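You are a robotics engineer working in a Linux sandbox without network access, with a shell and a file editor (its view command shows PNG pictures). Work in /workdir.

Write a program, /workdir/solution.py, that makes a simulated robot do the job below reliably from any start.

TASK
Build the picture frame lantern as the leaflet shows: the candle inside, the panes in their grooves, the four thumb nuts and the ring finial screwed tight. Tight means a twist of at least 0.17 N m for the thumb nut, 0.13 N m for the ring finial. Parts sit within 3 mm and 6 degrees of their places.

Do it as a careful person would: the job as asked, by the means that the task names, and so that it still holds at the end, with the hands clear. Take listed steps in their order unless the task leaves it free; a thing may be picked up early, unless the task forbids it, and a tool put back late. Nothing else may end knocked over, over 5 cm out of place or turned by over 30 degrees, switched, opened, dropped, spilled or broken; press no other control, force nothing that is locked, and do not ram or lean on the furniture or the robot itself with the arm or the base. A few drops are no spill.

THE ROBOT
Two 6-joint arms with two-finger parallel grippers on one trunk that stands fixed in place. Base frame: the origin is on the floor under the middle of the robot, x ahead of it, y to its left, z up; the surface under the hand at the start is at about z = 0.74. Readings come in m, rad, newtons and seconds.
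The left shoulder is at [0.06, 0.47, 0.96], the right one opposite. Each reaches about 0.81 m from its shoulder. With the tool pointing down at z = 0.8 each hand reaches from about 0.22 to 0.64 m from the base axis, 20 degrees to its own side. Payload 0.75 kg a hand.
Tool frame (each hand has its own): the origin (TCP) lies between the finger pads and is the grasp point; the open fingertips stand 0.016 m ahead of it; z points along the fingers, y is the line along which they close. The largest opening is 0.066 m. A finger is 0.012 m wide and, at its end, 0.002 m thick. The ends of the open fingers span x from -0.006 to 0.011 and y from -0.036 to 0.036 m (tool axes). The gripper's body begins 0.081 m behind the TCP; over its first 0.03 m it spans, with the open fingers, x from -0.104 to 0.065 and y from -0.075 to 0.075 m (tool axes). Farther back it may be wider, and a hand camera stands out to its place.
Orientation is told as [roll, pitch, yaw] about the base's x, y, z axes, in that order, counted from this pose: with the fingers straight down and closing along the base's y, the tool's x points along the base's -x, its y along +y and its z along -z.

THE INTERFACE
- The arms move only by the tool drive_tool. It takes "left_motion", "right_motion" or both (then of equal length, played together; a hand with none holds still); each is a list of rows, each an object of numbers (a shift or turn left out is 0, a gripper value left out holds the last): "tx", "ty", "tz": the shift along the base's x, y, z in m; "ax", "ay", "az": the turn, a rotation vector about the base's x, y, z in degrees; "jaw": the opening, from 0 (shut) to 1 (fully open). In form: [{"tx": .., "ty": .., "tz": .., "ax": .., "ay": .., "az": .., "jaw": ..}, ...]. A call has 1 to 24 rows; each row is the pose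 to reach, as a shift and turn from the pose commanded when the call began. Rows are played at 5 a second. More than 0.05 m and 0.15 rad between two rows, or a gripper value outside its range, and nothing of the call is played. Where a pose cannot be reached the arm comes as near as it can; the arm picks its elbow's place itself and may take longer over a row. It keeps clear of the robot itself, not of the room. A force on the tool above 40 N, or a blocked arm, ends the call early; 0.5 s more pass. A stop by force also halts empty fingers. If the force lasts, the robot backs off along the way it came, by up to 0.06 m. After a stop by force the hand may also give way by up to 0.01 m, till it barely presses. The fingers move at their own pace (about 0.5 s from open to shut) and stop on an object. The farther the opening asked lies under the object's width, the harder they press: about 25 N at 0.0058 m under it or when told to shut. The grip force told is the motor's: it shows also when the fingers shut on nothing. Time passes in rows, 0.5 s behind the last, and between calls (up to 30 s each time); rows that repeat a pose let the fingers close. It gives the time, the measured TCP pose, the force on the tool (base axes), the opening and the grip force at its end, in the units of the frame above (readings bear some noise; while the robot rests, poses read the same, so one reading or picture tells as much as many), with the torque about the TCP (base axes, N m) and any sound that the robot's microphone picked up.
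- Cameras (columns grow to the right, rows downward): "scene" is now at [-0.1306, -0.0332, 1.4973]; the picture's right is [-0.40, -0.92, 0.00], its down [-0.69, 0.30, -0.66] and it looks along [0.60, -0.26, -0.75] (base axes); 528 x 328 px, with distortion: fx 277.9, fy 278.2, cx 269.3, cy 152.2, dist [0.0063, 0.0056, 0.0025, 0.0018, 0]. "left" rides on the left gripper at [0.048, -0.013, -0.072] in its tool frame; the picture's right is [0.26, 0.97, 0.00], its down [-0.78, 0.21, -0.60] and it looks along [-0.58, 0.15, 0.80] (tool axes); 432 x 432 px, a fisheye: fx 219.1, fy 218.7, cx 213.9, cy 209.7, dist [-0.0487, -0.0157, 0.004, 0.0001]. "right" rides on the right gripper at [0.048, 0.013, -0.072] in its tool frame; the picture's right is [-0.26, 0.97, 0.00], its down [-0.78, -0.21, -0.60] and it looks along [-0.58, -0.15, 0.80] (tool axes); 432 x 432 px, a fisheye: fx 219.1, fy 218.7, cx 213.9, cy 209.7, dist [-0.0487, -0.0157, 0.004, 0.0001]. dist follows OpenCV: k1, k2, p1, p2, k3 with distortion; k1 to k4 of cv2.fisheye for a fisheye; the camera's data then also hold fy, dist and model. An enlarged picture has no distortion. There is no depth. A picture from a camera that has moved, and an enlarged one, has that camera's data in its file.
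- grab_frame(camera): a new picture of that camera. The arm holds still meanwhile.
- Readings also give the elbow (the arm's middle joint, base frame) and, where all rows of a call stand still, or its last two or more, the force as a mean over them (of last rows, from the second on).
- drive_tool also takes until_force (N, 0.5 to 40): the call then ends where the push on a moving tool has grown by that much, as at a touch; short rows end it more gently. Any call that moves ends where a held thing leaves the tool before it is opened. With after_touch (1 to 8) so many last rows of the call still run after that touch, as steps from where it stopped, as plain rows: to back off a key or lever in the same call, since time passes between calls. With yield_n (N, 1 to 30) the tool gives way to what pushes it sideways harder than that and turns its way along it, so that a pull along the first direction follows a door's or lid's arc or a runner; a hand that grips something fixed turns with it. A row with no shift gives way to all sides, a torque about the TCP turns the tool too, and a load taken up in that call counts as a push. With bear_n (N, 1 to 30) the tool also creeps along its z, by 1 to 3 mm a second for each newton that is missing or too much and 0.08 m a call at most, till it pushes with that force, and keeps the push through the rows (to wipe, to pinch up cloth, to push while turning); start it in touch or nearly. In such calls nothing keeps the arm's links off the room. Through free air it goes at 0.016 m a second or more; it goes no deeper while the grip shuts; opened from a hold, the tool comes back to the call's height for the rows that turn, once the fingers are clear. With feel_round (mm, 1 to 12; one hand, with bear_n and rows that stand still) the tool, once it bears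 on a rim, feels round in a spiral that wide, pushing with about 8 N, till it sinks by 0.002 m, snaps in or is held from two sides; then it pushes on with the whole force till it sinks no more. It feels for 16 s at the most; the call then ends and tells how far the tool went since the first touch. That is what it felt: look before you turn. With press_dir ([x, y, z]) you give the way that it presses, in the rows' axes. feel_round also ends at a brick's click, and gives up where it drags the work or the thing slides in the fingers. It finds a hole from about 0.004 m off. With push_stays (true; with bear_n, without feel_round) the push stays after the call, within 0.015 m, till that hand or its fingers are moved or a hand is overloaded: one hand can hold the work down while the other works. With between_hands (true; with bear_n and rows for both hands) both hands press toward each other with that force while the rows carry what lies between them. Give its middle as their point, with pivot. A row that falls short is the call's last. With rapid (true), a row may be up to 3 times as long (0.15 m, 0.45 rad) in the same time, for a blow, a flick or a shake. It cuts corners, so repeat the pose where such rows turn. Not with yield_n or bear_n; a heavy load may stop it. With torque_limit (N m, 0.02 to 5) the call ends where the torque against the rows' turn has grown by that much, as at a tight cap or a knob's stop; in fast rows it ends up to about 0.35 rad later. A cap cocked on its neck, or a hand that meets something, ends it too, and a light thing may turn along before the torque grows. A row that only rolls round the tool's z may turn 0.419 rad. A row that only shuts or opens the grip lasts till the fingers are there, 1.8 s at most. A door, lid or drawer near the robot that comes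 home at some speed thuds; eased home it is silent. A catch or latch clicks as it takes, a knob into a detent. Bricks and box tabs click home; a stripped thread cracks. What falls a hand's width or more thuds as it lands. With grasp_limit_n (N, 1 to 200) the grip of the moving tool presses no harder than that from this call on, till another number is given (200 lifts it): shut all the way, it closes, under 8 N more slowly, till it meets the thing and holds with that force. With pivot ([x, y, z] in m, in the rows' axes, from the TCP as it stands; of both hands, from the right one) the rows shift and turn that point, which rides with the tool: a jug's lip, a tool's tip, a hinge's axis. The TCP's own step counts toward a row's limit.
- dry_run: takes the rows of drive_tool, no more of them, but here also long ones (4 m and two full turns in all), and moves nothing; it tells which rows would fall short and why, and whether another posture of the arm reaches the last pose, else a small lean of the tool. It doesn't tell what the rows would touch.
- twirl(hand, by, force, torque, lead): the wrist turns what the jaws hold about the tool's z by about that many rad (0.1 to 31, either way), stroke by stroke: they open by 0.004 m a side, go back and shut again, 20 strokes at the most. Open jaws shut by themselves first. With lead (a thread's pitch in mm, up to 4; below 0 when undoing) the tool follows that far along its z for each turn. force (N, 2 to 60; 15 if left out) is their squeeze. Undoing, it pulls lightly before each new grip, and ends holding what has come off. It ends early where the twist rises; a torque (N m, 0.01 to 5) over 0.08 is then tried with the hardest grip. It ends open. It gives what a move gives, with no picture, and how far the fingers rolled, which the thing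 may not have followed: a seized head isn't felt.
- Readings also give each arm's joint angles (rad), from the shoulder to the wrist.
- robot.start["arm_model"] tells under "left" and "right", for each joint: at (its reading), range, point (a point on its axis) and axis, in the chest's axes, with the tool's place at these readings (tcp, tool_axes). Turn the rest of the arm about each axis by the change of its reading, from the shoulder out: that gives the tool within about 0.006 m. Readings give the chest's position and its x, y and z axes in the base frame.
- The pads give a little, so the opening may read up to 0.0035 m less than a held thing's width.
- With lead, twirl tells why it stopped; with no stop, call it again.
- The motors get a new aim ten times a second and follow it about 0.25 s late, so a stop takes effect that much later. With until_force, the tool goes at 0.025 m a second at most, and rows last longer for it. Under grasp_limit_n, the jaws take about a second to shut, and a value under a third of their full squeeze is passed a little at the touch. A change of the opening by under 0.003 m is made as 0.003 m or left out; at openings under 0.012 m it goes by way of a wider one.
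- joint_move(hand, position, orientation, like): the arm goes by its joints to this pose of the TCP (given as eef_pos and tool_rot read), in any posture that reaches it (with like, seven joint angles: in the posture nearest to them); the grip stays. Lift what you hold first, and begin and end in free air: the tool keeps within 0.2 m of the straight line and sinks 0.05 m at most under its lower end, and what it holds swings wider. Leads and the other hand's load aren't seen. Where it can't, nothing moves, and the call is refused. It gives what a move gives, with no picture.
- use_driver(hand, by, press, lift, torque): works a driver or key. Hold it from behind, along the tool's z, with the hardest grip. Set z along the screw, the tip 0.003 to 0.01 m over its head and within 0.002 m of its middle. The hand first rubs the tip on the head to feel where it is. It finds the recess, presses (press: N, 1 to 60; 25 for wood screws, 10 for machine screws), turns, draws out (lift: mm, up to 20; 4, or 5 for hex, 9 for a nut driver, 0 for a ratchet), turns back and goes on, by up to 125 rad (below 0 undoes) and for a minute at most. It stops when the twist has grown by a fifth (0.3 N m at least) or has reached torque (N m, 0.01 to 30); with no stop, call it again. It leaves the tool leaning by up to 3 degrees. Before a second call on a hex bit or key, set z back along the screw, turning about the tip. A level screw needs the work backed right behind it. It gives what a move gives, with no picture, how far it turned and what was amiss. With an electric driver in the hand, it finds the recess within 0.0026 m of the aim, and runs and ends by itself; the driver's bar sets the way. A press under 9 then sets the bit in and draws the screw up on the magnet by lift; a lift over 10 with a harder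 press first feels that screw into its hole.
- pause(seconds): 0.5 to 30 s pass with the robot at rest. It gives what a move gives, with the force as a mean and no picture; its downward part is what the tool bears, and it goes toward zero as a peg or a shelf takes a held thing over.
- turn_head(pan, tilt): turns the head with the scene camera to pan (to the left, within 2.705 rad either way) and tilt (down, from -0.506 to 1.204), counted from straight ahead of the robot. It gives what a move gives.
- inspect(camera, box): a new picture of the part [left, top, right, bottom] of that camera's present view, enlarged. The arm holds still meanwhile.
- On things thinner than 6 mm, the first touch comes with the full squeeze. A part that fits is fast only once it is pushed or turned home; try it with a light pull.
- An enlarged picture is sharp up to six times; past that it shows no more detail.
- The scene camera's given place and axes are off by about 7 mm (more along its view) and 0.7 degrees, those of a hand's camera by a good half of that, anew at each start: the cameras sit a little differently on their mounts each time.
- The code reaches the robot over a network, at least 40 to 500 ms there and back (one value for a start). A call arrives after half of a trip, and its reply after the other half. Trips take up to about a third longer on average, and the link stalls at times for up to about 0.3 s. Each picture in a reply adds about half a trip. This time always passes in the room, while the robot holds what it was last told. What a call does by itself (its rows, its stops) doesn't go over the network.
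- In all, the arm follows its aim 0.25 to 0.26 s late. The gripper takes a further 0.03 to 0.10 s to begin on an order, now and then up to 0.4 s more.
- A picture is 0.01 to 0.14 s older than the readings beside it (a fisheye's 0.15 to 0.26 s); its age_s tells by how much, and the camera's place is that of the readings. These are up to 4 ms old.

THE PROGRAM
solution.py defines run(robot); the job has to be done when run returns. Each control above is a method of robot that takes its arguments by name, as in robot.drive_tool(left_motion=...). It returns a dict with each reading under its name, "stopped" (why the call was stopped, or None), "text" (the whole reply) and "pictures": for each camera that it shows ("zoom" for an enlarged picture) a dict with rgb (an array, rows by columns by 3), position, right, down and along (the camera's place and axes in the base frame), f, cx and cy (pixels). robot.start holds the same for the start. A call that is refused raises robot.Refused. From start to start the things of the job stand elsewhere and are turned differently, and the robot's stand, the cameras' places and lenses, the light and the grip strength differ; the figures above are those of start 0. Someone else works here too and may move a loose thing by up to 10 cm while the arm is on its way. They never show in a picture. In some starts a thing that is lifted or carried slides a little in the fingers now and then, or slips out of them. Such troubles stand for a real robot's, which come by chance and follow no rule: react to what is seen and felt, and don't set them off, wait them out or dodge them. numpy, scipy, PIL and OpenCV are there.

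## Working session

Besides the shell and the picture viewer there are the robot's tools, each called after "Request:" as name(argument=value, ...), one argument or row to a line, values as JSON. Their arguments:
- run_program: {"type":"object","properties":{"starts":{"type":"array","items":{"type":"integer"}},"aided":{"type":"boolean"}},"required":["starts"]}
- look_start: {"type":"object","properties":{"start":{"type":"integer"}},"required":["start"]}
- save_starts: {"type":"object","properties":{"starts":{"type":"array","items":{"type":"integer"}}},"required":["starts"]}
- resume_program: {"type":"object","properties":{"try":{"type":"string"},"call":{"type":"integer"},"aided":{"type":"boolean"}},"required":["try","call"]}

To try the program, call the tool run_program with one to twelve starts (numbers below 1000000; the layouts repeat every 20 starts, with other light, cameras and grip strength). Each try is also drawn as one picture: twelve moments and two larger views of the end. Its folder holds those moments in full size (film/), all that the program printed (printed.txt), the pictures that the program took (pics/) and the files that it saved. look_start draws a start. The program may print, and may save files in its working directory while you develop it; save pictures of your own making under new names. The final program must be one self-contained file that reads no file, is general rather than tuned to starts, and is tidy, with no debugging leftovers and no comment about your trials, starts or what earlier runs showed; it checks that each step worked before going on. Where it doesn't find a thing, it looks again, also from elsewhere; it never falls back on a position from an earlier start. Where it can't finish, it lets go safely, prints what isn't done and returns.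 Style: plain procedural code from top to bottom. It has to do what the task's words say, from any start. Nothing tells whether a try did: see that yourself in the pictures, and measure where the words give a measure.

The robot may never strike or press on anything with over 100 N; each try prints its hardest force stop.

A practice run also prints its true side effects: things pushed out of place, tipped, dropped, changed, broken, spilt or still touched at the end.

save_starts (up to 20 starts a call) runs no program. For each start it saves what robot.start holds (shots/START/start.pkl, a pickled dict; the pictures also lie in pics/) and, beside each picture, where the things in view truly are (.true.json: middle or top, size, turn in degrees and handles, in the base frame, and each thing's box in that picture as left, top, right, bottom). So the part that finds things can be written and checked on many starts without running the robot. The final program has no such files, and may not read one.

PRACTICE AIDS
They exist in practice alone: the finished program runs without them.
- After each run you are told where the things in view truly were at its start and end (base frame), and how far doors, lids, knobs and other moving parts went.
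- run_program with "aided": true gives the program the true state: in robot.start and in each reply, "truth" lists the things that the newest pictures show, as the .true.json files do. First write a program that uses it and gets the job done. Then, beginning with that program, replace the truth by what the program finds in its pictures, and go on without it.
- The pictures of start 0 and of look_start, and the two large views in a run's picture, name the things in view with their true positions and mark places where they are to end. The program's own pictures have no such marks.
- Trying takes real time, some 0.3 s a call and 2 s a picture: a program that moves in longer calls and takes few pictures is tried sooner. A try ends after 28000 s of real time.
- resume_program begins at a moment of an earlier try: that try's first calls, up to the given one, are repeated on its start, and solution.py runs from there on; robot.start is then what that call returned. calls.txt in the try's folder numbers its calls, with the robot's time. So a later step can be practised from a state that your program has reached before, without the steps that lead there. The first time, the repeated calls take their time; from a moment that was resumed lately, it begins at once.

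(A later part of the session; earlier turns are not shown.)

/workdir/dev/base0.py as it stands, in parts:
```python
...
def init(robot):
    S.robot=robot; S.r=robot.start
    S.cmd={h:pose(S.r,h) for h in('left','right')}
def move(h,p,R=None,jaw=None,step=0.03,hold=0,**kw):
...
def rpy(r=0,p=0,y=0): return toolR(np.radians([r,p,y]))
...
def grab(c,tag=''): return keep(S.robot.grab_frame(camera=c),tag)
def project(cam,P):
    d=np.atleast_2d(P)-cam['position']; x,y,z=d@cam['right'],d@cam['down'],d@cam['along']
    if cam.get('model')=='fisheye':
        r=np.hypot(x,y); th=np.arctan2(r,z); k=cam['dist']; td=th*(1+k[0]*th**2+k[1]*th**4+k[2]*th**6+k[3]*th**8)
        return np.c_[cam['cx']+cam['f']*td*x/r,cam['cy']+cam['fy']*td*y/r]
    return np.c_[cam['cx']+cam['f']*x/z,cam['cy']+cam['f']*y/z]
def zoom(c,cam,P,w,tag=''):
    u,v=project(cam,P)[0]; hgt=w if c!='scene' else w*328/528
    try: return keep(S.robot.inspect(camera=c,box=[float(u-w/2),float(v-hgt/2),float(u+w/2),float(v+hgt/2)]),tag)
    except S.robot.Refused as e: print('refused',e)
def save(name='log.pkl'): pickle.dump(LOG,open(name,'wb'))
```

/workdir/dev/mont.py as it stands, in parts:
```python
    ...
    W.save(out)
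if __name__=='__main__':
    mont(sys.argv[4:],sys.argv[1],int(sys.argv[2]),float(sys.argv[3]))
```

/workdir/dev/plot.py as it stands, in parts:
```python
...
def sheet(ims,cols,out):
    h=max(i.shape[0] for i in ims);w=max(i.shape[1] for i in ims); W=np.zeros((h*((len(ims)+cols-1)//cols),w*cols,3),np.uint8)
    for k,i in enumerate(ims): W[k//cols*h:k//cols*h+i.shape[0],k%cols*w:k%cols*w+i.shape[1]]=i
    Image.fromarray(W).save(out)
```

```bash
mkdir -p /workdir/src; cd /workdir; cat > src/00_head.py <<'EOF'
"""Builds the picture frame lantern.

The cutting mat's printed grid is the reference for all measuring: it gives the true pose of a
camera from one picture, and with that each arm is calibrated. Parts are found and measured by
fitting their edges to pictures. Lengths are in m and poses are 4 x 4 matrices in the world frame,
which is the robot's base frame levelled on the mat. Part shapes are written in mm.
"""
from types import SimpleNamespace

import cv2
import numpy as np
from scipy import ndimage
from scipy.spatial import ConvexHull
from scipy.spatial.transform import Rotation

MM = 0.001
DEG = np.pi / 180
X, Y, Z = np.eye(3)
S = SimpleNamespace()  # everything that is learnt during a run


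class Trouble(Exception):
    """A step did not work."""


# ---------------------------------------------------------------- poses

def frame(rotation=np.eye(3), position=(0, 0, 0)):
    pose = np.eye(4)
    pose[:3, :3] = rotation
    pose[:3, 3] = position
    return pose


def turn(vector):
    return Rotation.from_rotvec(vector).as_matrix()


def shift(x=0.0, y=0.0, z=0.0):
    return frame(position=(x, y, z))


def spin(angle, axis=Z):
    return frame(turn(angle * axis))


def inverse(pose):
    return frame(pose[:3, :3].T, -pose[:3, :3].T @ pose[:3, 3])


def apply(pose, points):
    return np.asarray(points) @ pose[:3, :3].T + pose[:3, 3]


def nudge(pose, step):
    """Shifts a pose by step[:3] and turns it about its own origin by step[3:]."""
    return frame(turn(step[3:]) @ pose[:3, :3], pose[:3, 3] + step[:3])


def gap(goal, pose):
    """The step that nudges pose to goal."""
    rotation = Rotation.from_matrix(goal[:3, :3] @ pose[:3, :3].T)
    return np.r_[goal[:3, 3] - pose[:3, 3], rotation.as_rotvec()]


def norm(vectors):
    return np.linalg.norm(vectors, axis=-1)


def unit(vectors):
    return vectors / np.maximum(norm(vectors), 1e-12)[..., None]


def wrap(value, period):
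    return (value + period / 2) % period - period / 2


def heading(pose):
    return np.arctan2(pose[1, 0], pose[0, 0])


def tilt(pose):
    return np.arccos(np.clip(pose[2, 2], -1, 1))


def spread(lateral, height, lean, yaw):
    """Standard deviations of a pose, given in mm and degrees."""
    return np.array([lateral * MM, lateral * MM, height * MM, lean * DEG, lean * DEG, yaw * DEG])

EOF
cat > src/10_shapes.py <<'EOF'

# ---------------------------------------------------------------- shapes
# A shape is a list of edge samples and of convex solids. A sample is a row of point, tangent and
# radius: with a radius it stands for the outline of a round body about that tangent.

def stroke(a, b, radius=0.0, spacing=3.0):
    a, b = np.array(a, float), np.array(b, float)
    count = int(np.clip(norm(b - a) / spacing, 1, 14))
    along = (np.arange(count)[:, None] + 0.5) / count
    rows = np.c_[a + (b - a) * along, np.tile(unit(b - a), (count, 1)), np.full(count, radius)]
    return [rows, rows * [1, 1, 1, 1, 1, 1, -1]] if radius else [rows]


def outline(corners):
    return [rows for a, b in zip(corners, np.roll(corners, -1, 0)) for rows in stroke(a, b)]


def oblong(width, depth, z, at=(0, 0)):
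    signs = [(-1, -1), (1, -1), (1, 1), (-1, 1)]
    return np.array([[at[0] + sx * width / 2, at[1] + sy * depth / 2, z] for sx, sy in signs])


def circle(diameter, z, at=(0, 0)):
    angle = np.linspace(0, 2 * np.pi, int(np.clip(diameter * 1.6, 12, 48)), endpoint=False)
    cos, sin, zero = np.cos(angle), np.sin(angle), 0 * angle
    return [np.c_[at[0] + diameter / 2 * cos, at[1] + diameter / 2 * sin, zero + z, -sin, cos, zero, zero]]


def block(low, high):
    """Edges and solid between two outlines."""
    sides = [rows for a, b in zip(low, high) for rows in stroke(a, b)]
    return outline(low) + outline(high) + sides + [ConvexHull(np.r_[low, high])]


def barrel(diameter, low, high, at=(0, 0)):
    rims = circle(diameter, low, at) + circle(diameter, high, at)
    return stroke((*at, low), (*at, high), diameter / 2, 2.0) + [ConvexHull(np.concatenate(rims)[:, :3])]


def drum(diameter, low, high, at=(0, 0)):
    return barrel(diameter, low, high, at) + circle(diameter, low, at) + circle(diameter, high, at)


def shape(pieces, colour, period):
    """period: the turn about its z after which the shape looks the same, 0 if it is round."""
    edges = np.concatenate([piece for piece in pieces if isinstance(piece, np.ndarray)] + [np.zeros((0, 7))])
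    hulls = [piece for piece in pieces if isinstance(piece, ConvexHull)]
    corners = np.concatenate([hull.points for hull in hulls]) * MM
    low, high = corners.min(0), corners.max(0)
    return SimpleNamespace(
        edges=edges * [MM, MM, MM, 1, 1, 1, MM], colour=colour, period=period * DEG, corners=corners,
        solids=[np.unique(hull.equations.round(6), axis=0) * [1, 1, 1, MM] for hull in hulls],
        middle=(low + high) / 2, radius=norm(corners - (low + high) / 2).max(), height=high[2])

EOF
cat > src/20_vision.py <<'EOF'

# ---------------------------------------------------------------- pictures

GRID = 0.02


def make_view(picture):
    left, _, right = np.linalg.svd(np.stack([picture["right"], picture["down"], picture["along"]], 1))
    pose = frame(left @ right, picture["position"])
    return SimpleNamespace(
        rgb=np.asarray(picture["rgb"], np.float32), pose=pose, told=pose, slopes=None,
        focal=np.array([picture["f"], picture.get("fy", picture["f"])]),
        centre=np.array([picture["cx"], picture["cy"]]),
        fisheye=picture["dist"] if picture.get("model") == "fisheye" else None)


def project(view, points):
    local = (np.asarray(points) - view.pose[:3, 3]) @ view.pose[:3, :3]
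    if view.fisheye is None:
        scale = 1 / np.maximum(local[..., 2], 1e-4)
    else:
        off_axis = norm(local[..., :2]) + 1e-12
        angle = np.arctan2(off_axis, local[..., 2])
        scale = angle * np.polyval([*view.fisheye[::-1], 1], angle ** 2) / off_axis
    return view.centre + view.focal * local[..., :2] * scale[..., None]


def rays(view, pixels):
    """Directions of the pixels of an undistorted picture, in the camera's axes."""
    flat = (pixels - view.centre) / view.focal
    return unit(np.concatenate([flat, np.ones_like(flat[..., :1])], -1))


def in_picture(view, pixels, border=4):
    return ((pixels > border) & (pixels < np.array(view.rgb.shape[1::-1]) - 1 - border)).all(-1)


def pick_pixels(image, pixels):
    flat = pixels.reshape(-1, 2).astype(np.float32)
    padded = np.r_[flat, np.zeros((256 - len(flat) % 256, 2), np.float32)].reshape(-1, 256, 2)
    values = cv2.remap(image, padded, None, cv2.INTER_LINEAR, borderMode=cv2.BORDER_REPLICATE)
    return values.reshape(-1, *image.shape[2:])[:len(flat)].reshape(pixels.shape[:-1] + image.shape[2:])


def is_blue(rgb):
    return (rgb[..., 2] > 1.12 * rgb[..., 0] + 5) & (rgb[..., 2] > 60)


def grid_points(view, blur=1.3):
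    """Points on the mat's lines: their rays, and the normals of the planes that hold the lines."""
    light = np.log(view.rgb @ np.float32([0.6, 0.4, 0]) + 10)
    gx, gy, xx, xy, yy = (ndimage.gaussian_filter(light, blur, order=order)
                          for order in ((0, 1), (1, 0), (0, 2), (1, 1), (2, 0)))
    mean, half = (xx + yy) / 2, np.hypot((xx - yy) / 2, xy)
    angle = 0.5 * np.arctan2(2 * xy, xx - yy) + np.pi / 2
    across = np.stack([np.cos(angle), np.sin(angle)], -1)
    crest = across * ((gx * across[..., 0] + gy * across[..., 1]) / np.maximum(half - mean, 1e-9))[..., None]
    ridge = ((half - mean) * blur ** 2 > 0.012) & (abs(mean + half) < 0.35 * (half - mean))
    ridge &= (abs(crest) < 0.5).all(-1)
    pixels, across = np.argwhere(ridge)[:, ::-1] + crest[ridge], across[ridge]
    smooth = cv2.GaussianBlur(view.rgb, (0, 0), 1.0)
    one, other = (pick_pixels(smooth, pixels + across * side * 3.5 * blur) for side in (1, -1))
    keep = is_blue(one) & is_blue(other) & in_picture(view, pixels)
    keep &= abs(np.log((one[:, 0] + 10) / (other[:, 0] + 10))) < 0.15
    pixels, across = pixels[keep], across[keep]
    sight = rays(view, pixels)
    return sight, unit(np.cross(sight, rays(view, pixels + across[:, ::-1] * [1, -1])))


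def lock_on_grid(sight, planes, pose):
    """A first camera pose in the grid's frame, from the lines' directions and their spacing."""
    rotation, position = pose[:3, :3], pose[:3, 3].copy()
    for scale in (0.2, 0.15, 0.1, 0.06, 0.04, 0.03, 0.03):
        normals = planes @ rotation.T
        line = np.eye(3)[abs(normals[:, :2]).argmin(1)]
        miss, slope = (normals * line).sum(1), np.cross(normals, line)
        weighted = slope.T / (1 + (miss / scale) ** 2) ** 2
        rotation = turn(-np.linalg.solve(weighted @ slope + 1e-3 * np.eye(3), weighted @ miss)) @ rotation
    down = sight @ rotation.T
    heights = position[2] + np.arange(-0.03, 0.03, 0.0005)
    runs = [(down[:, axis] / -down[:, 2])[line[:, axis] == 0] for axis in (0, 1)]
    waves = np.stack([np.exp(2j * np.pi / GRID * np.outer(heights, run[::2])).sum(1) for run in runs], 1)
    best = abs(waves).sum(1).argmax()
    position[:2] += wrap(-np.angle(waves[best]) * GRID / (2 * np.pi) - position[:2], GRID)
    position[2] = heights[best]
    return frame(rotation, position)


def fit_grid(sight, planes, focal, guess, rough):
    """The camera pose that the mat's grid gives, the one nearest to guess, or None."""
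    start = inverse(S.grid) @ guess
    steep = (sight @ start[:3, :3].T)[:, 2] < -0.25
    sight, planes = sight[steep], planes[steep]
    if len(sight) < 300:
        return None
    pose = lock_on_grid(sight, planes, start) if rough else start
    axis = abs(planes @ pose[:3, :3].T)[:, :2].argmax(1)
    rows = np.arange(len(axis))
    if min(axis.sum(), len(axis) - axis.sum()) < 100:
        return None
    for scale in (12, 8, 6, 4, 3, 2, 1.5, 1, 1, 1):
        down = sight @ pose[:3, :3].T
        reach = down * (pose[2, 3] / -down[:, 2])[:, None]
        place = (pose[:3, 3] + reach)[rows, axis]
        line = np.round(place / GRID).astype(int)
        miss = place - line * GRID - S.misprint[axis, line % 200]
        slope = np.eye(3)[axis]
        slope[:, 2] = -down[rows, axis] / down[:, 2]
        noise = np.hypot(0.5 * norm(reach) * norm(slope) / focal, 0.15 * MM)
        slope = np.c_[slope, np.cross(reach, slope)]
        weighted = slope.T / (1 + (miss / noise / scale) ** 2) ** 2 / noise ** 2
        certainty = weighted @ slope + np.eye(6)
        pose = nudge(pose, -np.linalg.solve(certainty, weighted @ miss))
        pose[:2, 3] = start[:2, 3] + wrap(pose[:2, 3] - start[:2, 3], GRID)
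    good = abs(miss) < 2 * noise
    if good.mean() < 0.8:
        return None
    axes = np.kron(np.eye(2), S.grid[:3, :3])
    return SimpleNamespace(pose=S.grid @ pose, certainty=axes @ certainty @ axes.T / 10,
                           axis=axis[good], line=line[good] % 200, miss=miss[good])


def edge_slopes(view):
    """The picture without the mat's lines, and its colour gradients."""
    if view.slopes is None:
        width = 2 * int(1.0 * MM * view.focal[0] / (view.pose[2, 3] - S.grid[2, 3]) + 2) + 1
        opened = cv2.morphologyEx(view.rgb, cv2.MORPH_OPEN, np.ones((width, width), np.uint8))
        printed = is_blue(opened) & (view.rgb[..., 2] > 0.97 * view.rgb[..., 0])
        view.plain = cv2.GaussianBlur(np.where(printed[..., None], opened, view.rgb), (0, 0), 0.8)
        view.slopes = [cv2.Scharr(view.plain, -1, *order, scale=1 / 32) for order in ((1, 0), (0, 1))]
    return view.slopes


def blocked(points, eye, form, pose, margin):
    """Which of the points a shape, grown by margin, hides from the eye."""
    hidden = np.zeros(len(points), bool)
    eye, points = apply(inverse(pose), eye), apply(inverse(pose), points)
    near = np.flatnonzero(norm(np.cross(unit(points - eye), form.middle - eye)) < form.radius + 2 * abs(margin))
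    for planes in form.solids if len(near) else []:
        at_eye = planes[:, :3] @ eye + planes[:, 3] - margin
        at_point = points[near] @ planes[:, :3].T + planes[:, 3] - margin
        crossing = at_eye / np.where(abs(at_eye - at_point) < 1e-12, 1e-12, at_eye - at_point)
        enter = np.where(at_eye > 0, np.where(at_point < 0, crossing, 2), 0).max(1)
        leave = np.where((at_eye <= 0) & (at_point > 0), crossing, 1).min(1)
        hidden[near] |= enter < leave
    return hidden


def visible_edges(view, form, pose, others):
    """The edge samples in sight: their indices, points and the directions across them."""
    eye = view.pose[:3, 3]
    points, tangents = apply(pose, form.edges[:, :3]), form.edges[:, 3:6] @ pose[:3, :3].T
    sideways = np.cross(tangents, unit(points - eye))
    across, radius = unit(sideways), form.edges[:, 6:]
    sine = radius / norm(np.cross(points - eye, tangents))[:, None].clip(1e-6)
    sine = sine.clip(-1, 1)
    points = points + radius * (across * np.sqrt(1 - sine ** 2) + np.cross(tangents, across) * sine)
    seen = (norm(sideways) > 0.2) & in_picture(view, project(view, points))
    seen &= ~blocked(points, eye, form, pose, -0.15 * MM)
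    for other, place, margin in others:
        seen[seen] = ~blocked(points[seen], eye, other, place, margin)
    return np.flatnonzero(seen), points[seen], across[seen]


def edge_peaks(view, points, across, reach, count=6):
    """The picture's strongest edges across each sample: their offsets, strengths and a pixel's size."""
    pixels = project(view, points)
    normal = (project(view, points + 1e-4 * across) - pixels) / 1e-4
    tangent = unit(project(view, points + 1e-4 * np.cross(across, unit(points - view.pose[:3, 3]))) - pixels)
    square = tangent[:, ::-1] * [1, -1]
    pixel = 1 / abs((normal * square).sum(1))
    step = max(0.5 * np.median(pixel), reach / 150)
    offsets = np.arange(-int(reach / step) - 4, int(reach / step) + 5) * step
    spots = pixels[:, None] + normal[:, None] * offsets[:, None]
    gx, gy = (pick_pixels(slope, spots) for slope in edge_slopes(view))
    crosswise, lengthwise = (norm(gx * way[:, None, :1] + gy * way[:, None, 1:]) for way in (square, tangent))
    before, middle, after = crosswise[:, :-2], crosswise[:, 1:-1], crosswise[:, 2:]
    contrast = (crosswise - lengthwise).clip(0) / (pick_pixels(view.plain, spots).mean(-1) + 40)
    strength = np.where((middle > before) & (middle >= after), contrast[:, 1:-1], 0)
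    strength *= in_picture(view, spots[:, 1:-1], 2)
    exact = offsets[1:-1] + step * (after - before) / (2 * (2 * middle - before - after)).clip(1e-6)
    best = np.argsort(-strength, 1)[:, :count]
    strength = np.take_along_axis(strength, best, 1)
    found = np.where(strength > 0, np.take_along_axis(exact, best, 1), 1.0)
    return found, strength ** 2 / (strength ** 2 + 0.04 ** 2), pixel


def match_edges(slope, found, strength, pixel, certainty, centre, starts, widths):
    """Improves many trial steps at once; gives the best step, its matches and its certainty."""
    steps = starts
    for width in widths:
        scale = np.hypot(width, 0.7 * pixel)
        miss = found - (steps @ slope.T)[..., None]
        match = strength * np.exp(-0.5 * (miss / scale[:, None]) ** 2)
        miss = np.take_along_axis(miss, match.argmax(-1)[..., None], -1)[..., 0]
        match = match.max(-1)
        score = match.sum(1) - ((steps - centre) @ certainty * (steps - centre)).sum(1)
        keep = np.argsort(-score)[:max(1, min(len(steps) // 2, 60))]
        steps, miss, match = steps[keep], miss[keep], match[keep]
        weighted = slope.T * (match / scale ** 2 / 4)[:, None]
        total = weighted @ slope + certainty
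        pull = weighted @ miss[..., None] + ((centre - steps) @ certainty)[..., None]
        steps = steps + np.linalg.solve(total, pull)[..., 0]
    return steps[0], match[0], total[0]


def fit_shape(views, form, guess, doubt):
    """Fits a shape's edges to pictures. views: pairs of a view and what may hide the shape in it.

    doubt: the standard deviations of guess, about the shape's middle. The result holds the pose,
    the share of the edges that were matched, also for each view, and the remaining doubt.
    """
    middle = frame(position=form.middle)
    pose, certainty = guess @ middle, np.diag(1 / doubt ** 2)
    chance = np.random.default_rng(0)
    wide = max(doubt[:3].max(), doubt[3:].max() * form.radius / 2, 0.5 * MM)
    for search, reach in ((True, 3 * wide), (wide > 2 * MM, 2.5 * MM), (False, 1.2 * MM)):
        parts, owner = [], []
        for number, (view, others) in enumerate(views):
            _, points, across = visible_edges(view, form, pose @ inverse(middle), others)
            if len(points):
                slope = np.c_[across, np.cross(points - pose[:3, 3], across)]
                parts.append((slope, *edge_peaks(view, points, across, reach)))
                owner += [number] * len(points)
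        if len(owner) < 12:
            return SimpleNamespace(pose=guess, share=0.0, shares=np.zeros(len(views)), count=0, doubt=doubt)
        starts, widths = np.zeros((1, 6)), np.array([4, 3, 2, 1.5, 1, 1]) * 0.1 * MM
        if search:
            size = 1.0 if reach > 2.5 * MM else 0.8 * MM / wide
            starts = np.r_[starts, chance.normal(size=(700, 6)) * doubt * size]
            widths = np.geomspace(max(0.4 * wide * size, 0.4 * MM), 0.2 * MM, 9)
        step, match, total = match_edges(*map(np.concatenate, zip(*parts)), certainty,
                                         gap(guess @ middle, pose), starts, widths)
        pose = nudge(pose, step)
    owner = np.array(owner)
    shares = np.array([match[owner == number].sum() / max((owner == number).sum(), 1) for number in range(len(views))])
    return SimpleNamespace(pose=pose @ inverse(middle), share=match.mean(), shares=shares, count=len(match),
                           doubt=np.sqrt(np.diag(np.linalg.inv(total))))

EOF
cat > dev/lib.py <<'EOF'
import sys,glob,json,pickle,time,re
from PIL import Image
import os
for f in sorted(glob.glob('/workdir/src/*.py')):
    exec(compile(open(f).read(),f,'exec'))
from plot import panel,sheet
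np.set_printoptions(precision=2,suppress=True,linewidth=170)
S.grid=shift(0.003,-0.007,0.746); S.misprint=np.zeros((2,200))
def load(path):
    c=json.load(open(path+'.json')); c={k:(np.array(v) if isinstance(v,list) else v) for k,v in c.items()}
    c['rgb']=np.array(Image.open(path+'.png').convert('RGB')); return make_view(c)
def overlay(view,items,scale=2,crop=None):
    im=cv2.resize(np.asarray(view.rgb).clip(0,255).astype(np.uint8),None,fx=scale,fy=scale,interpolation=cv2.INTER_CUBIC); allp=[]
    for it in items:
        form,pose,others=it[:3]; col=it[3] if len(it)>3 else (255,0,0)
        _,p,a=visible_edges(view,form,pose,others)
        if not len(p): continue
        uv=(project(view,p)+0.5)*scale-0.5; allp.append(uv)
        for u in uv: cv2.circle(im,(int(u[0]*16),int(u[1]*16)),14,col,-1,cv2.LINE_AA,4)
    if crop and allp:
        a=np.concatenate(allp); c=(a.min(0)+a.max(0))/2; r=(a.max(0)-a.min(0)).max()/2+15
        M=np.array([[crop/2/r,0,crop/2-c[0]*crop/2/r],[0,crop/2/r,crop/2-c[1]*crop/2/r]])
        im=cv2.warpAffine(np.asarray(view.rgb).clip(0,255).astype(np.uint8),M@np.array([[scale,0,(scale-1)/2],[0,scale,(scale-1)/2],[0,0,1]]),(crop,crop),flags=cv2.INTER_CUBIC)
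        for it,uv in zip([i for i in items],allp):
            for u in uv@M[:,:2].T+M[:,2]: cv2.circle(im,(int(u[0]*16),int(u[1]*16)),14,it[3] if len(it)>3 else (255,0,0),-1,cv2.LINE_AA,4)
    return im
EOF
cat > dev/base1.py <<'EOF'
EOF
cat dev/base0.py > solution.py; cat >> solution.py <<'EOF'
def run(robot):
    init(robot)
    move('left',[0.30,0.40,1.05],rpy()); move('right',[0.35,-0.62,1.05],rpy())
    robot.turn_head(pan=-0.2,tilt=0.95)
    cam=grab('scene','raw')['pictures']['scene']
    for P in ([0.47,0.15,0.76],[0.32,0.15,0.76],[0.47,0.0,0.77],[0.32,-0.03,0.76],[0.43,-0.15,0.78],[0.43,-0.15,0.86],[0.32,-0.2,0.75],[0.45,-0.36,0.8],[0.36,-0.38,0.8],[0.3,-0.38,0.75]): zoom('scene',cam,P,88,'scene')
    def at(h,p,R,targets):
        move(h,p,R,hold=3)
        if 'out of reach' in S.r['text']: print('reach',p); S.cmd[h]=pose(S.r,h)
        cam=grab(h,'raw')['pictures'][h]
        keep(robot.inspect(camera=h,box=[100,20,330,250]),'wide')
        for t,P,w in targets: zoom(h,cam,P,w,t)
    move('right',[0.37,-0.31,1.0])
    for y in (0,90,-90): at('right',[0.368,-0.297,0.895],rpy(y=y),[('post',[0.368,-0.297,0.85],90)])
    move('right',[0.37,-0.31,0.95])
    at('right',[0.47,-0.22,0.95],rpy(y=-90),[])
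    at('right',[0.488,-0.27,0.89],rpy(r=-20,y=-90),[('pane',[0.488,-0.316,0.81],170)])
    at('right',[0.488,-0.316,0.88],rpy(y=0),[('pane',[0.47,-0.316,0.84],150)])
    move('right',[0.45,-0.25,0.96])
    for y in (0,90,-90): at('right',[0.43,-0.14,0.93],rpy(y=y),[('base',[0.43,-0.14,0.76],130)])
    at('right',[0.33,-0.19,0.93],rpy(y=0),[('base',[0.38,-0.19,0.88],72),('base',[0.38,-0.19,0.76],72)])
    move('right',[0.25,-0.15,0.93]); 
    at('right',[0.26,-0.088,0.82],rpy(y=0,p=-15),[('finial',[0.285,-0.088,0.765],110)])
    at('right',[0.285,-0.11,0.82],rpy(y=90),[('finial',[0.285,-0.088,0.765],110)])
    at('right',[0.288,-0.01,0.80],rpy(y=90),[('hood',[0.288,0.008,0.755],130)])
    at('right',[0.265,-0.297,0.79],rpy(y=-60),[('nut',[0.283,-0.297,0.755],80)])
    at('right',[0.283,-0.297,0.79],rpy(y=0),[('nut',[0.283,-0.297,0.755],80)])
    move('right',[0.26,-0.3,0.95]); move('right',[0.35,-0.62,1.05])
    move('left',[0.44,0.158,0.95])
    at('left',[0.44,0.158,0.85],rpy(),[('crown',[0.478,0.158,0.76],200)])
    at('left',[0.47,0.20,0.85],rpy(y=-90),[('crown',[0.478,0.158,0.76],200)])
    at('left',[0.47,0.05,0.87],rpy(r=-25,y=-90),[('roof',[0.498,0.008,0.78],140)])
    at('left',[0.42,0.02,0.85],rpy(r=-10,p=-30),[('roof',[0.498,0.008,0.78],140)])
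    at('left',[0.37,0.008,0.81],rpy(r=-5,p=-5),[('ring',[0.383,0.008,0.76],150)])
    at('left',[0.353,0.108,0.83],rpy(y=0),[('cup',[0.353,0.108,0.76],100)])
    at('left',[0.33,0.188,0.84],rpy(y=0),[('candle',[0.353,0.188,0.78],120)])
    # the right gripper seen from the left hand
    move('left',[0.30,0.12,0.95]); at('left',[0.30,0.06,0.93],rpy(r=-40,y=-90),[])
    move('right',[0.30,-0.3,1.05]); move('right',[0.28,-0.16,0.9],rpy(),hold=2)
    for y,j in ((0,1),(90,1),(90,0.3),(-90,0),(0,0)):
        move('right',[0.28,-0.16,0.95],rpy(y=y),jaw=j,hold=5)
        keep(robot.inspect(camera='right',box=[100,20,330,250]),'gr_r'); grab('right','gr_raw')
        cam=grab('left','raw')['pictures']['left']; zoom('left',cam,[0.28,-0.16,1.02],190,'gr_l'); zoom('left',cam,[0.28,-0.16,0.97],80,'gr_l2')
    save()
EOF
```

```text
(no output)
```

Request:
run_program(
  starts=[2],
)

```text
start 2: the program ran to its end; ended at 186 s after 148 calls; force stops 0; side effects: none; picture: runs/006_start2/film.png
truly, at the start (base frame, m): candle cup middle [0.353, 0.108, 0.759], turned -90.0 degrees; beaded ring middle [0.383, 0.008, 0.761], turned -90.0 degrees; unlit candle middle [0.353, 0.188, 0.776], turned -90.0 degrees; grooved post middle [0.368, -0.297, 0.804], turned -90.0 degrees; framed pane middle [0.488, -0.316, 0.8], turned 0.0 degrees; grooved post middle [0.368, -0.357, 0.804], turned -90.0 degrees; framed pane middle [0.488, -0.371, 0.8], turned 0.0 degrees; grooved post middle [0.368, -0.417, 0.804], turned -90.0 degrees; framed pane middle [0.488, -0.426, 0.8], turned 0.0 degrees; grooved post middle [0.368, -0.477, 0.804], turned -90.0 degrees; framed pane middle [0.488, -0.481, 0.8], turned 0.0 degrees; lantern crown plate middle [0.478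, 0.158, 0.762], turned -90.0 degrees; lantern roof middle [0.498, 0.008, 0.781], turned -90.0 degrees; round hood middle [0.288, 0.008, 0.752], turned -90.0 degrees; thumb nut middle [0.283, -0.297, 0.754], turned -90.0 degrees; thumb nut middle [0.283, -0.357, 0.754], turned -90.0 degrees
truly, at the end (base frame, m): candle cup middle [0.353, 0.108, 0.759], turned -90.0 degrees; beaded ring middle [0.383, 0.008, 0.761], turned -90.0 degrees; unlit candle middle [0.353, 0.188, 0.776], turned -90.0 degrees; grooved post middle [0.368, -0.297, 0.804], turned -90.0 degrees; framed pane middle [0.488, -0.316, 0.8], turned 0.0 degrees; grooved post middle [0.368, -0.357, 0.804], turned -90.0 degrees; framed pane middle [0.488, -0.371, 0.8], turned 0.0 degrees; grooved post middle [0.368, -0.417, 0.804], turned -90.0 degrees; framed pane middle [0.488, -0.426, 0.8], turned 0.0 degrees; grooved post middle [0.368, -0.477, 0.804], turned -90.0 degrees; framed pane middle [0.488, -0.481, 0.8], turned 0.0 degrees; lantern crown plate middle [0.478, 0.158, 0.762], turned -90.0 degrees; lantern roof middle [0.498, 0.008, 0.781], turned -90.0 degrees; round hood middle [0.288, 0.008, 0.752], turned -90.0 degrees; thumb nut middle [0.283, -0.297, 0.754], turned -90.0 degrees; thumb nut middle [0.283, -0.357, 0.754], turned -90.0 degrees
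reach [0.47, 0.05, 0.87]
refused 467.78334370114396 is not a number from 0 to 432
refused 467.8645956641119 is not a number from 0 to 432
refused 467.97470281876406 is not a number from 0 to 432
refused 468.23035790330266 is not a number from 0 to 432
refused 468.3449314965962 is not a number from 0 to 432
```

```bash
cd /workdir; cat > dev/prep6.py <<'EOF'
from lib import *
L=pickle.load(open('/workdir/runs/006_start2/log.pkl','rb'))
groups=[]
for d in L:
    c,p=list(d['pictures'].items())[0]
    if d['tag'] in('raw','gr_r'): groups.append([])
    v=make_view(p); v.tag=d['tag']; v.state=d['state']; groups[-1].append(v)
for g in groups:
    Zs=[v for v in g if v.fisheye is None]
    if Zs:
        pts=[grid_points(v) for v in Zs]; g[0].pts=(np.concatenate([p[0] for p in pts]),np.concatenate([p[1] for p in pts]),np.mean([v.focal[0] for v in Zs]))
for it in range(5):
    acc=np.zeros((2,200)); cnt=np.zeros((2,200))
    for k,g in enumerate(groups):
        if not hasattr(g[0],'pts'): continue
        f=fit_grid(*g[0].pts,g[0].told,True)
        if f is None:
            if it==0: print(k,'none')
            continue
        for v in g: v.pose=f.pose
        np.add.at(acc,(f.axis,f.line),f.miss); np.add.at(cnt,(f.axis,f.line),1)
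        if it==4: print(k,[v.tag for v in g[2:4]],gap(f.pose,g[0].told)*1000,len(f.miss),round(f.miss.std()*1000,3))
    S.misprint+=acc/(cnt+50)
for g in groups:
    if hasattr(g[0],'pts'): del g[0].pts
pickle.dump((groups,S.misprint),open('/tmp/g6.pkl','wb'))
EOF
python3 dev/prep6.py
```

```text
16 none
17 none
18 none
19 none
20 none
21 none
22 none
25 none
27 none
29 none
31 none
33 none
0 ['scene', 'scene'] [-5.74  0.34 13.9  -2.3   0.19  8.17] 43207 0.121
1 ['post'] [ -3.68   1.3   -0.93 -14.04 -34.41  -2.07] 8878 0.143
2 ['post'] [ -1.08   1.31   1.61 -16.64 -28.97  -2.57] 8225 0.157
3 ['post'] [ -3.97   3.51   0.47 -18.95 -38.67  -1.52] 8824 0.149
4 [] [ -3.66   4.98   0.32 -24.   -40.84 -14.24] 4145 0.232
5 ['pane'] [ -3.33   3.93  -1.82 -42.15 -37.1  -11.79] 7120 0.132
6 ['pane'] [ -4.19   1.91  -0.9  -22.65 -33.84  -4.66] 7878 0.095
7 ['base'] [ -4.65   2.96  -1.    -8.97 -41.38 -13.18] 8954 0.153
8 ['base'] [ -3.17   2.48   1.12 -10.47 -35.41 -14.31] 8524 0.153
9 ['base'] [ -4.38   5.31   0.6  -16.16 -43.59 -13.52] 7179 0.194
10 ['base', 'base'] [ -4.27   2.05  -0.73  -3.15 -39.87  -6.53] 9326 0.148
11 ['finial'] [ -7.62   4.46   1.18  24.77 -27.87  10.43] 6777 0.17
12 ['finial'] [ -3.47   3.12   0.86   6.67 -30.54   1.28] 7602 0.081
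13 ['hood'] [ -4.71   3.32   0.81   9.17 -32.98  -3.24] 7367 0.063
14 ['nut'] [ -5.98   3.73   0.57   0.54 -32.29  10.86] 4830 0.088
15 ['nut'] [ -4.83   1.64  -0.49   2.24 -30.81  10.84] 4168 0.087
23 [] [  3.19   0.53  -2.31 -23.87  16.21  -5.94] 2695 0.209
24 [] [ -4.86   2.57  -0.65   1.26 -43.31  -7.89] 4162 0.351
26 [] [ -2.66   1.85   1.1    0.88 -36.99  -8.49] 4785 0.292
28 [] [ -2.61   1.85   1.17   0.26 -36.57  -8.62] 4333 0.238
30 [] [ -4.02   4.9    1.49  -5.42 -42.46  -9.02] 4491 0.206
32 [] [ -4.87   2.49  -0.59   2.34 -43.35  -7.98] 4436 0.341
```

```bash
cd /workdir; cat > /tmp/t.py <<'EOF'
import sys; sys.path.insert(0,'/workdir/dev')
from lib import *
G,S.misprint=pickle.load(open('/tmp/g6.pkl','rb'))
ims=[G[k][-1].rgb.astype(np.uint8) for k in (16,17,18,19,20,21,22)]+[G[0][3].rgb.astype(np.uint8)[:,48:480]]
for k in (25,27,29,31): ims+=[G[k][-1].rgb.astype(np.uint8)]
sheet([cv2.resize(i,None,fx=0.9,fy=0.9) for i in ims],4,'/tmp/a.png')
v=G[20][1]; print(v.rgb[20:30,20:30].mean((0,1)), len(grid_points(v)[0]))
EOF
python3 /tmp/t.py
```

```text
[62.69 75.17 59.84] 6944
```

View /tmp/a.png

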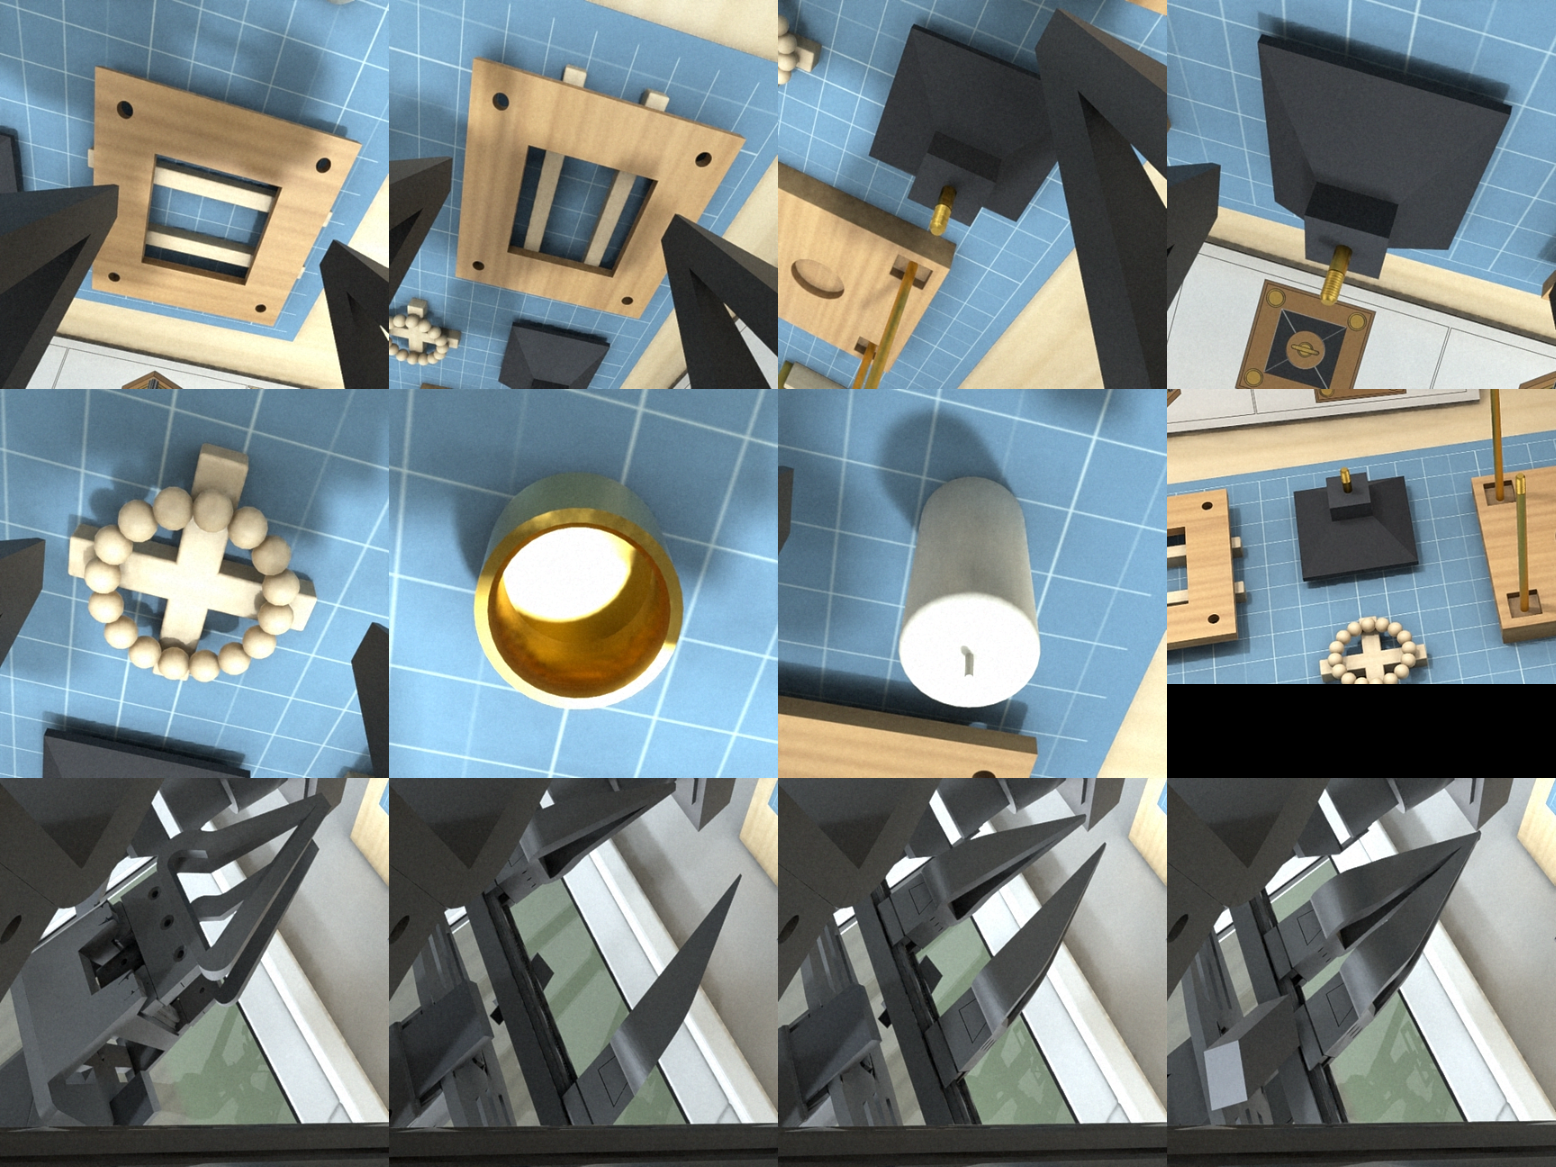

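```bash
cd /workdir; python3 - <<'EOF'
p='src/20_vision.py'; s=open(p).read()
s=s.replace("""    ridge = ((half - mean) * blur ** 2 > 0.012) & (abs(mean + half) < 0.35 * (half - mean))
    ridge &= (abs(crest) < 0.5).all(-1)
    pixels, across = np.argwhere(ridge)[:, ::-1] + crest[ridge], across[ridge]
    smooth = cv2.GaussianBlur(view.rgb, (0, 0), 1.0)
""","""    smooth = cv2.GaussianBlur(view.rgb, (0, 0), 1.0)
    level = np.exp(ndimage.gaussian_filter(light, 3))
    grain = np.percentile(np.r_[(half * level)[is_blue(smooth)], 0], 25) / level
    ridge = (half - mean > np.maximum(0.012 / blur ** 2, 9 * grain)) & (abs(mean + half) < 0.35 * (half - mean))
    ridge &= (abs(crest) < 0.5).all(-1)
    pixels, across = np.argwhere(ridge)[:, ::-1] + crest[ridge], across[ridge]
""")
s=s.replace("""    axis = abs(planes @ pose[:3, :3].T)[:, :2].argmax(1)
    rows""","""    lie = abs(planes @ pose[:3, :3].T)[:, :2]
    straight = lie.min(1) < 0.12
    sight, axis = sight[straight], lie.argmax(1)[straight]
    rows""")
s=s.replace("good.mean() < 0.8","good.mean() < 0.7")
open(p,'w').write(s)
EOF
python3 dev/prep6.py | awk 'NR>12 || /none/' | head -24
cat > dev/dims.py <<'EOF'
from lib import *
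G,S.misprint=pickle.load(open('/tmp/g6.pkl','rb'))
def views(ks,scene=True): return [v for k in ks for v in G[k] if v.fisheye is None and v.tag!='wide']+([v for v in G[0] if v.fisheye is None] if scene else [])
def measure(name,build,P,V,pose,fixed=(),doubt=spread(3,0.01,0.01,2),others=[]):
    P=dict(P); keys=[k for k in P if k not in fixed]
    f=fit_shape([(v,others) for v in V],build(P),pose,doubt); pose=f.pose
    for it,w in enumerate([1.0,0.8,0.6,0.4,0.3,0.2,0.15,0.1,0.1]):
        form=build(P); forms=[build({**P,k:P[k]+1e-4}) for k in keys]; A=[];F=[];St=[];Px=[]
        for v in V:
            i,p,a=visible_edges(v,form,pose,others)
            if not len(i): continue
            cols=[(((g.edges[i,:3]-form.edges[i,:3])@pose[:3,:3].T*a).sum(1)+g.edges[i,6]-form.edges[i,6])/1e-4 if len(g.edges)==len(form.edges) else np.zeros(len(i)) for g in forms]
            A.append(np.c_[a,np.cross(p-pose[:3,3],a),np.array(cols).T]); fo,st,px=edge_peaks(v,p,a,2.5*MM); F.append(fo);St.append(st);Px.append(px)
        A,F,St,Px=map(np.concatenate,(A,F,St,Px)); n=A.shape[1]
        step,match,tot=match_edges(A,F,St,Px,np.diag(1/np.r_[doubt,[2.]*len(keys)]**2),np.zeros(n),np.zeros((1,n)),[w*MM]*3)
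        pose=nudge(pose,step[:6])
        for k,d in zip(keys,step[6:]): P[k]+=d
    sd=np.sqrt(np.diag(np.linalg.inv(tot)))[6:]
    print(name,pose[:3,3]*1000,round(heading(pose)/DEG,2),'share',round(match.mean(),2),' '.join(f'{k}={P[k]:.2f}({s:.2f})' for k,s in zip(keys,sd)))
    form=build(P); V2=sorted(V,key=lambda v:-len(visible_edges(v,form,pose,others)[0])*min(v.focal[0]/norm(v.pose[:3,3]-pose[:3,3]),6000))
    return [overlay(v,[(form,pose,others)],crop=390) for v in V2[:2]]
def base(P):
    e=block(oblong(P['w'],P['w'],0),oblong(P['w'],P['w'],P['h']))+circle(P['rec'],P['h'])
    for c in oblong(P['s'],P['s'],0)[:,:2]:
        e+=outline(oblong(P['pk'],P['pk'],P['h'],c))+barrel(P['rod'],P['h']+1,P['top']-14,c)+barrel(P['thr'],P['top']-11,P['top']-P['ch'],c)+circle(P['tip'],P['top'],c)
    return shape(e,'',90)
def post(P):
    w,g,d=P['w']/2,P['g']/2,P['d']; q=np.array([[g,-w],[w,-w],[w,-g],[w-d,-g],[w-d,g],[w,g]])
    q=np.array([[g,-w],[w,-w],[w,-g],[w-d,-g],[w-d,g]]); pts=np.concatenate([q@turn(Z*k*np.pi/2)[:2,:2].T for k in range(4)])
    top=np.c_[pts,np.full(20,P['h'])]; e=outline(top)+circle(P['hole'],P['h'])
    for k,p in enumerate(pts):
        if k%5<3: e+=stroke((*p,0),(*p,P['h']))
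        if k%5<2: e+=stroke((*p,0),(*pts[k+1],0))
    return shape(e+[ConvexHull(np.r_[oblong(2*w,2*w,0),oblong(2*w,2*w,P['h'])])],'',90)
def pane(P):
    w,h,b,t=P['w']/2,P['h'],P['b'],P['t']/2; e=[]
    for y in(-t,t): e+=outline(np.array([[-w,y,0],[w,y,0],[w,y,h],[-w,y,h]]))+outline(np.array([[-w+b,y,b],[w-b,y,b],[w-b,y,h-b],[-w+b,y,h-b]]))
    for s in(-1,1): e+=[ConvexHull(np.r_[oblong(b,2*t,0,(s*(w-b/2),0)),oblong(b,2*t,h,(s*(w-b/2),0))])]
    for z in(0,h-b): e+=[ConvexHull(np.r_[oblong(2*w,2*t,z),oblong(2*w,2*t,z+b)])]
    return shape(e,'',180)
def crown(P):
    w,i,h=P['w'],P['i'],P['h']; e=outline(oblong(w,w,0))+outline(oblong(w,w,h))+outline(oblong(i,i,0))+outline(oblong(i,i,h)); b=(w-i)/2
    for c in oblong(P['s'],P['s'],0)[:,:2]: e+=circle(P['hole'],h,c)
    for s in(-1,1):
        c=s*(w+i)/4; e+=[ConvexHull(np.r_[oblong(b,w,0,(c,0)),oblong(b,w,h,(c,0))]),ConvexHull(np.r_[oblong(w,b,0,(0,c)),oblong(w,b,h,(0,c))])]
    return shape(e,'',90)
def roof(P):
    w,n=P['w'],P['n']
    return shape(block(oblong(w,w,P['z0']),oblong(w,w,P['z1']))+block(oblong(w,w,P['z1']),oblong(n,n,P['z2']))+block(oblong(n,n,P['z2']),oblong(n,n,P['z3']))+barrel(P['rod'],P['z3']+1,P['top']-1)+circle(4.5,P['top']),'',90)
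def cup(P): return shape(drum(P['d'],0,P['h'])+circle(P['i'],P['h']),'',0)
def candle(P): return shape(drum(P['d'],0,P['h']),'',0)
def hood(P): return shape(drum(P['d'],0,P['h1'])+circle(P['i'],P['h']),'',0)
def nut(P): return shape(drum(P['d'],P['z0'],P['h']),'',0)
def ring(P):
    e=[]
    for a in np.arange(16)*np.pi/8:
        c=np.array([np.cos(a),np.sin(a),0])*P['R']+[0,0,P['z']]
        for t in (X,Y,Z,unit(X+Y),unit(X-Y)): e+=[np.array([[*c,*t,P['r']],[*c,*t,-P['r']]])]
        e+=[ConvexHull(c+P['r']*unit(np.array([[i,j,k] for i in(-1,0,1) for j in(-1,0,1) for k in(-1,0,1) if i or j or k],float)))]
    return shape(e,'',22.5)
def finial(P):
    e=drum(P['d'],0,P['h']); A=np.arange(24)*np.pi/12; c=np.c_[0*A,P['R']*np.sin(A),P['z']+P['R']*np.cos(A)]
    for k in range(24):
        t=np.array([0,np.cos(A[k]),-np.sin(A[k])]); e+=[np.array([[*c[k],*t,P['r']],[*c[k],*t,-P['r']]])]
    return shape(e,'',180)
if __name__=='__main__':
    z=0.746; ims=[]
    holder=[(shape(block(oblong(62,22,0),oblong(62,22,22)),'',0),shift(0.488,-0.316,z),1*MM)]
    ims+=measure('base',base,dict(w=136,h=16,rec=37.5,s=100,pk=21,rod=6,thr=6,top=144,ch=1,tip=4.5),views([7,8,9,10]),shift(0.438,-0.152,z),fixed=('ch',),doubt=spread(6,0.01,0.01,2))
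    ims+=measure('post',post,dict(w=20,g=5,d=4,h=116,hole=8),views([1,2,3]),shift(0.368,-0.297,z))
    ims+=measure('pane',pane,dict(w=87,h=108,b=8,t=3),views([5,6]),shift(0.488,-0.316,z),doubt=spread(3,0.01,1,2),others=holder)
    ims+=measure('crown',crown,dict(w=128,i=68,h=8,s=100,hole=8),views([16,17]),shift(0.478,0.158,0.758))
    ims+=measure('roof',roof,dict(w=80,n=28,z0=5,z1=8,z2=34,z3=48,rod=6,top=70),views([18,19]),shift(0.498,0.008,z))
    ims+=measure('ring',ring,dict(R=24.5,r=5,z=5),views([20]),shift(0.383,0.008,0.756))
    ims+=measure('cup',cup,dict(d=36,h=26,i=31),views([21]),shift(0.353,0.108,z))[:1]
    ims+=measure('candle',candle,dict(d=28,h=54),views([22]),shift(0.353,0.188,z))[:1]
    ims+=measure('hood',hood,dict(d=46,h1=8,h=12,i=8),views([13]),shift(0.288,0.008,z))
    ims+=measure('nut',nut,dict(d=22,z0=0,h=13),views([14,15]),shift(0.283,-0.297,z))
    ims+=measure('finial',finial,dict(d=18,h=12,R=14,r=2.5,z=28),views([11,12]),shift(0.288,-0.088,z),doubt=spread(4,0.01,0.01,3))
    sheet(ims,4,'/tmp/a.png')
EOF
time python3 dev/dims.py
```

```text
25 none
27 none
29 none
31 none
33 none
7 ['base'] [ -4.64   2.95  -1.    -8.95 -41.31 -13.19] 8516 0.13
8 ['base'] [ -3.19   2.48   1.12 -10.49 -35.44 -14.31] 8181 0.143
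9 ['base'] [ -4.42   5.25   0.62 -15.91 -43.72 -13.55] 6860 0.171
10 ['base', 'base'] [ -4.3    2.01  -0.74  -3.02 -39.98  -6.53] 8939 0.142
11 ['finial'] [ -7.63   4.44   1.19  24.82 -27.86  10.43] 6467 0.147
12 ['finial'] [ -3.49   3.11   0.85   6.72 -30.62   1.28] 7517 0.079
13 ['hood'] [ -4.71   3.32   0.82   9.13 -32.92  -3.24] 7267 0.056
14 ['nut'] [ -5.99   3.72   0.59   0.66 -32.24  10.89] 4732 0.086
15 ['nut'] [ -4.85   1.63  -0.49   2.24 -30.91  10.84] 3995 0.081
16 ['crown'] [  4.3    2.75  -2.29 -11.16   9.61  -9.75] 5361 0.079
17 ['crown'] [  3.19   1.17  -2.58 -15.    15.8   -9.09] 4031 0.125
18 ['roof'] [  4.22   1.33  -2.81 -21.6   16.93 -18.51] 6167 0.164
19 ['roof'] [ 6.07  4.37 -3.13  8.58  6.94 -7.66] 4524 0.112
20 ['ring'] [  5.48   3.39  -2.94  -1.94   9.19 -10.77] 7282 0.087
21 ['cup'] [ 4.71  3.52 -2.4  -5.52 11.18 -7.83] 6836 0.08
22 ['candle'] [ 3.79  3.33 -2.4  -6.64  8.2  -5.26] 5627 0.074
23 [] [  3.27   0.42  -2.39 -23.53  16.58  -5.99] 2359 0.146
24 [] [ -4.87   2.52  -0.66   1.42 -43.36  -7.87] 3555 0.263
26 [] [ -2.64   1.89   1.1    0.72 -36.87  -8.53] 4552 0.257
base [ 453.15 -146.81  746.01] 0.01 share 0.76 w=135.72(0.08) h=17.71(0.08) rec=37.48(0.09) s=99.97(0.04) pk=21.17(0.06) rod=5.80(0.06) thr=6.00(0.10) top=144.88(0.16) tip=5.88(0.12)
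post [ 368.12 -296.73  746.  ] -0.25 share 0.69 w=19.70(0.04) g=4.40(0.07) d=3.90(0.10) h=116.06(0.09) hole=7.00(0.12)
pane [ 488.32 -316.81  746.02] 0.09 share 0.61 w=86.33(0.33) h=107.90(0.16) b=8.42(0.17) t=2.82(0.10)
crown [478.19 158.16 758.  ] 0.01 share 0.79 w=127.93(0.11) i=67.92(0.11) h=7.92(0.10) s=99.96(0.12) hole=7.34(0.12)
roof [498.19   8.22 746.  ] -0.0 share 0.69 w=80.00(0.07) n=27.97(0.08) z0=7.08(0.20) z1=10.93(0.08) z2=34.95(0.10) z3=48.94(0.10) rod=5.82(0.16) top=69.75(0.19)
ring [383.39   8.21 756.  ] -0.04 share 0.5 R=24.38(0.08) r=4.85(0.03) z=4.69(0.45)
cup [353.41 108.23 746.  ] 4.48 share 0.74 d=36.03(0.09) h=25.53(0.23) i=31.51(0.10)
candle [353.64 188.33 746.  ] 0.73 share 0.65 d=27.94(0.09) h=58.59(0.22)
hood [288.21   8.14 746.  ] -2.29 share 0.76 d=45.89(0.09) h1=8.05(0.18) h=11.02(0.28) i=7.04(0.20)
nut [ 283.2  -296.72  746.  ] 1.19 share 0.71 d=21.95(0.06) z0=0.92(0.24) h=13.08(0.17)
finial [288.11 -86.82 746.  ] -0.06 share 0.63 d=17.81(0.09) h=12.06(0.15) R=14.42(0.06) r=2.39(0.04) z=29.17(0.11)
real	0m7.014s
user	0m8.895s
sys	0m0.553s
```

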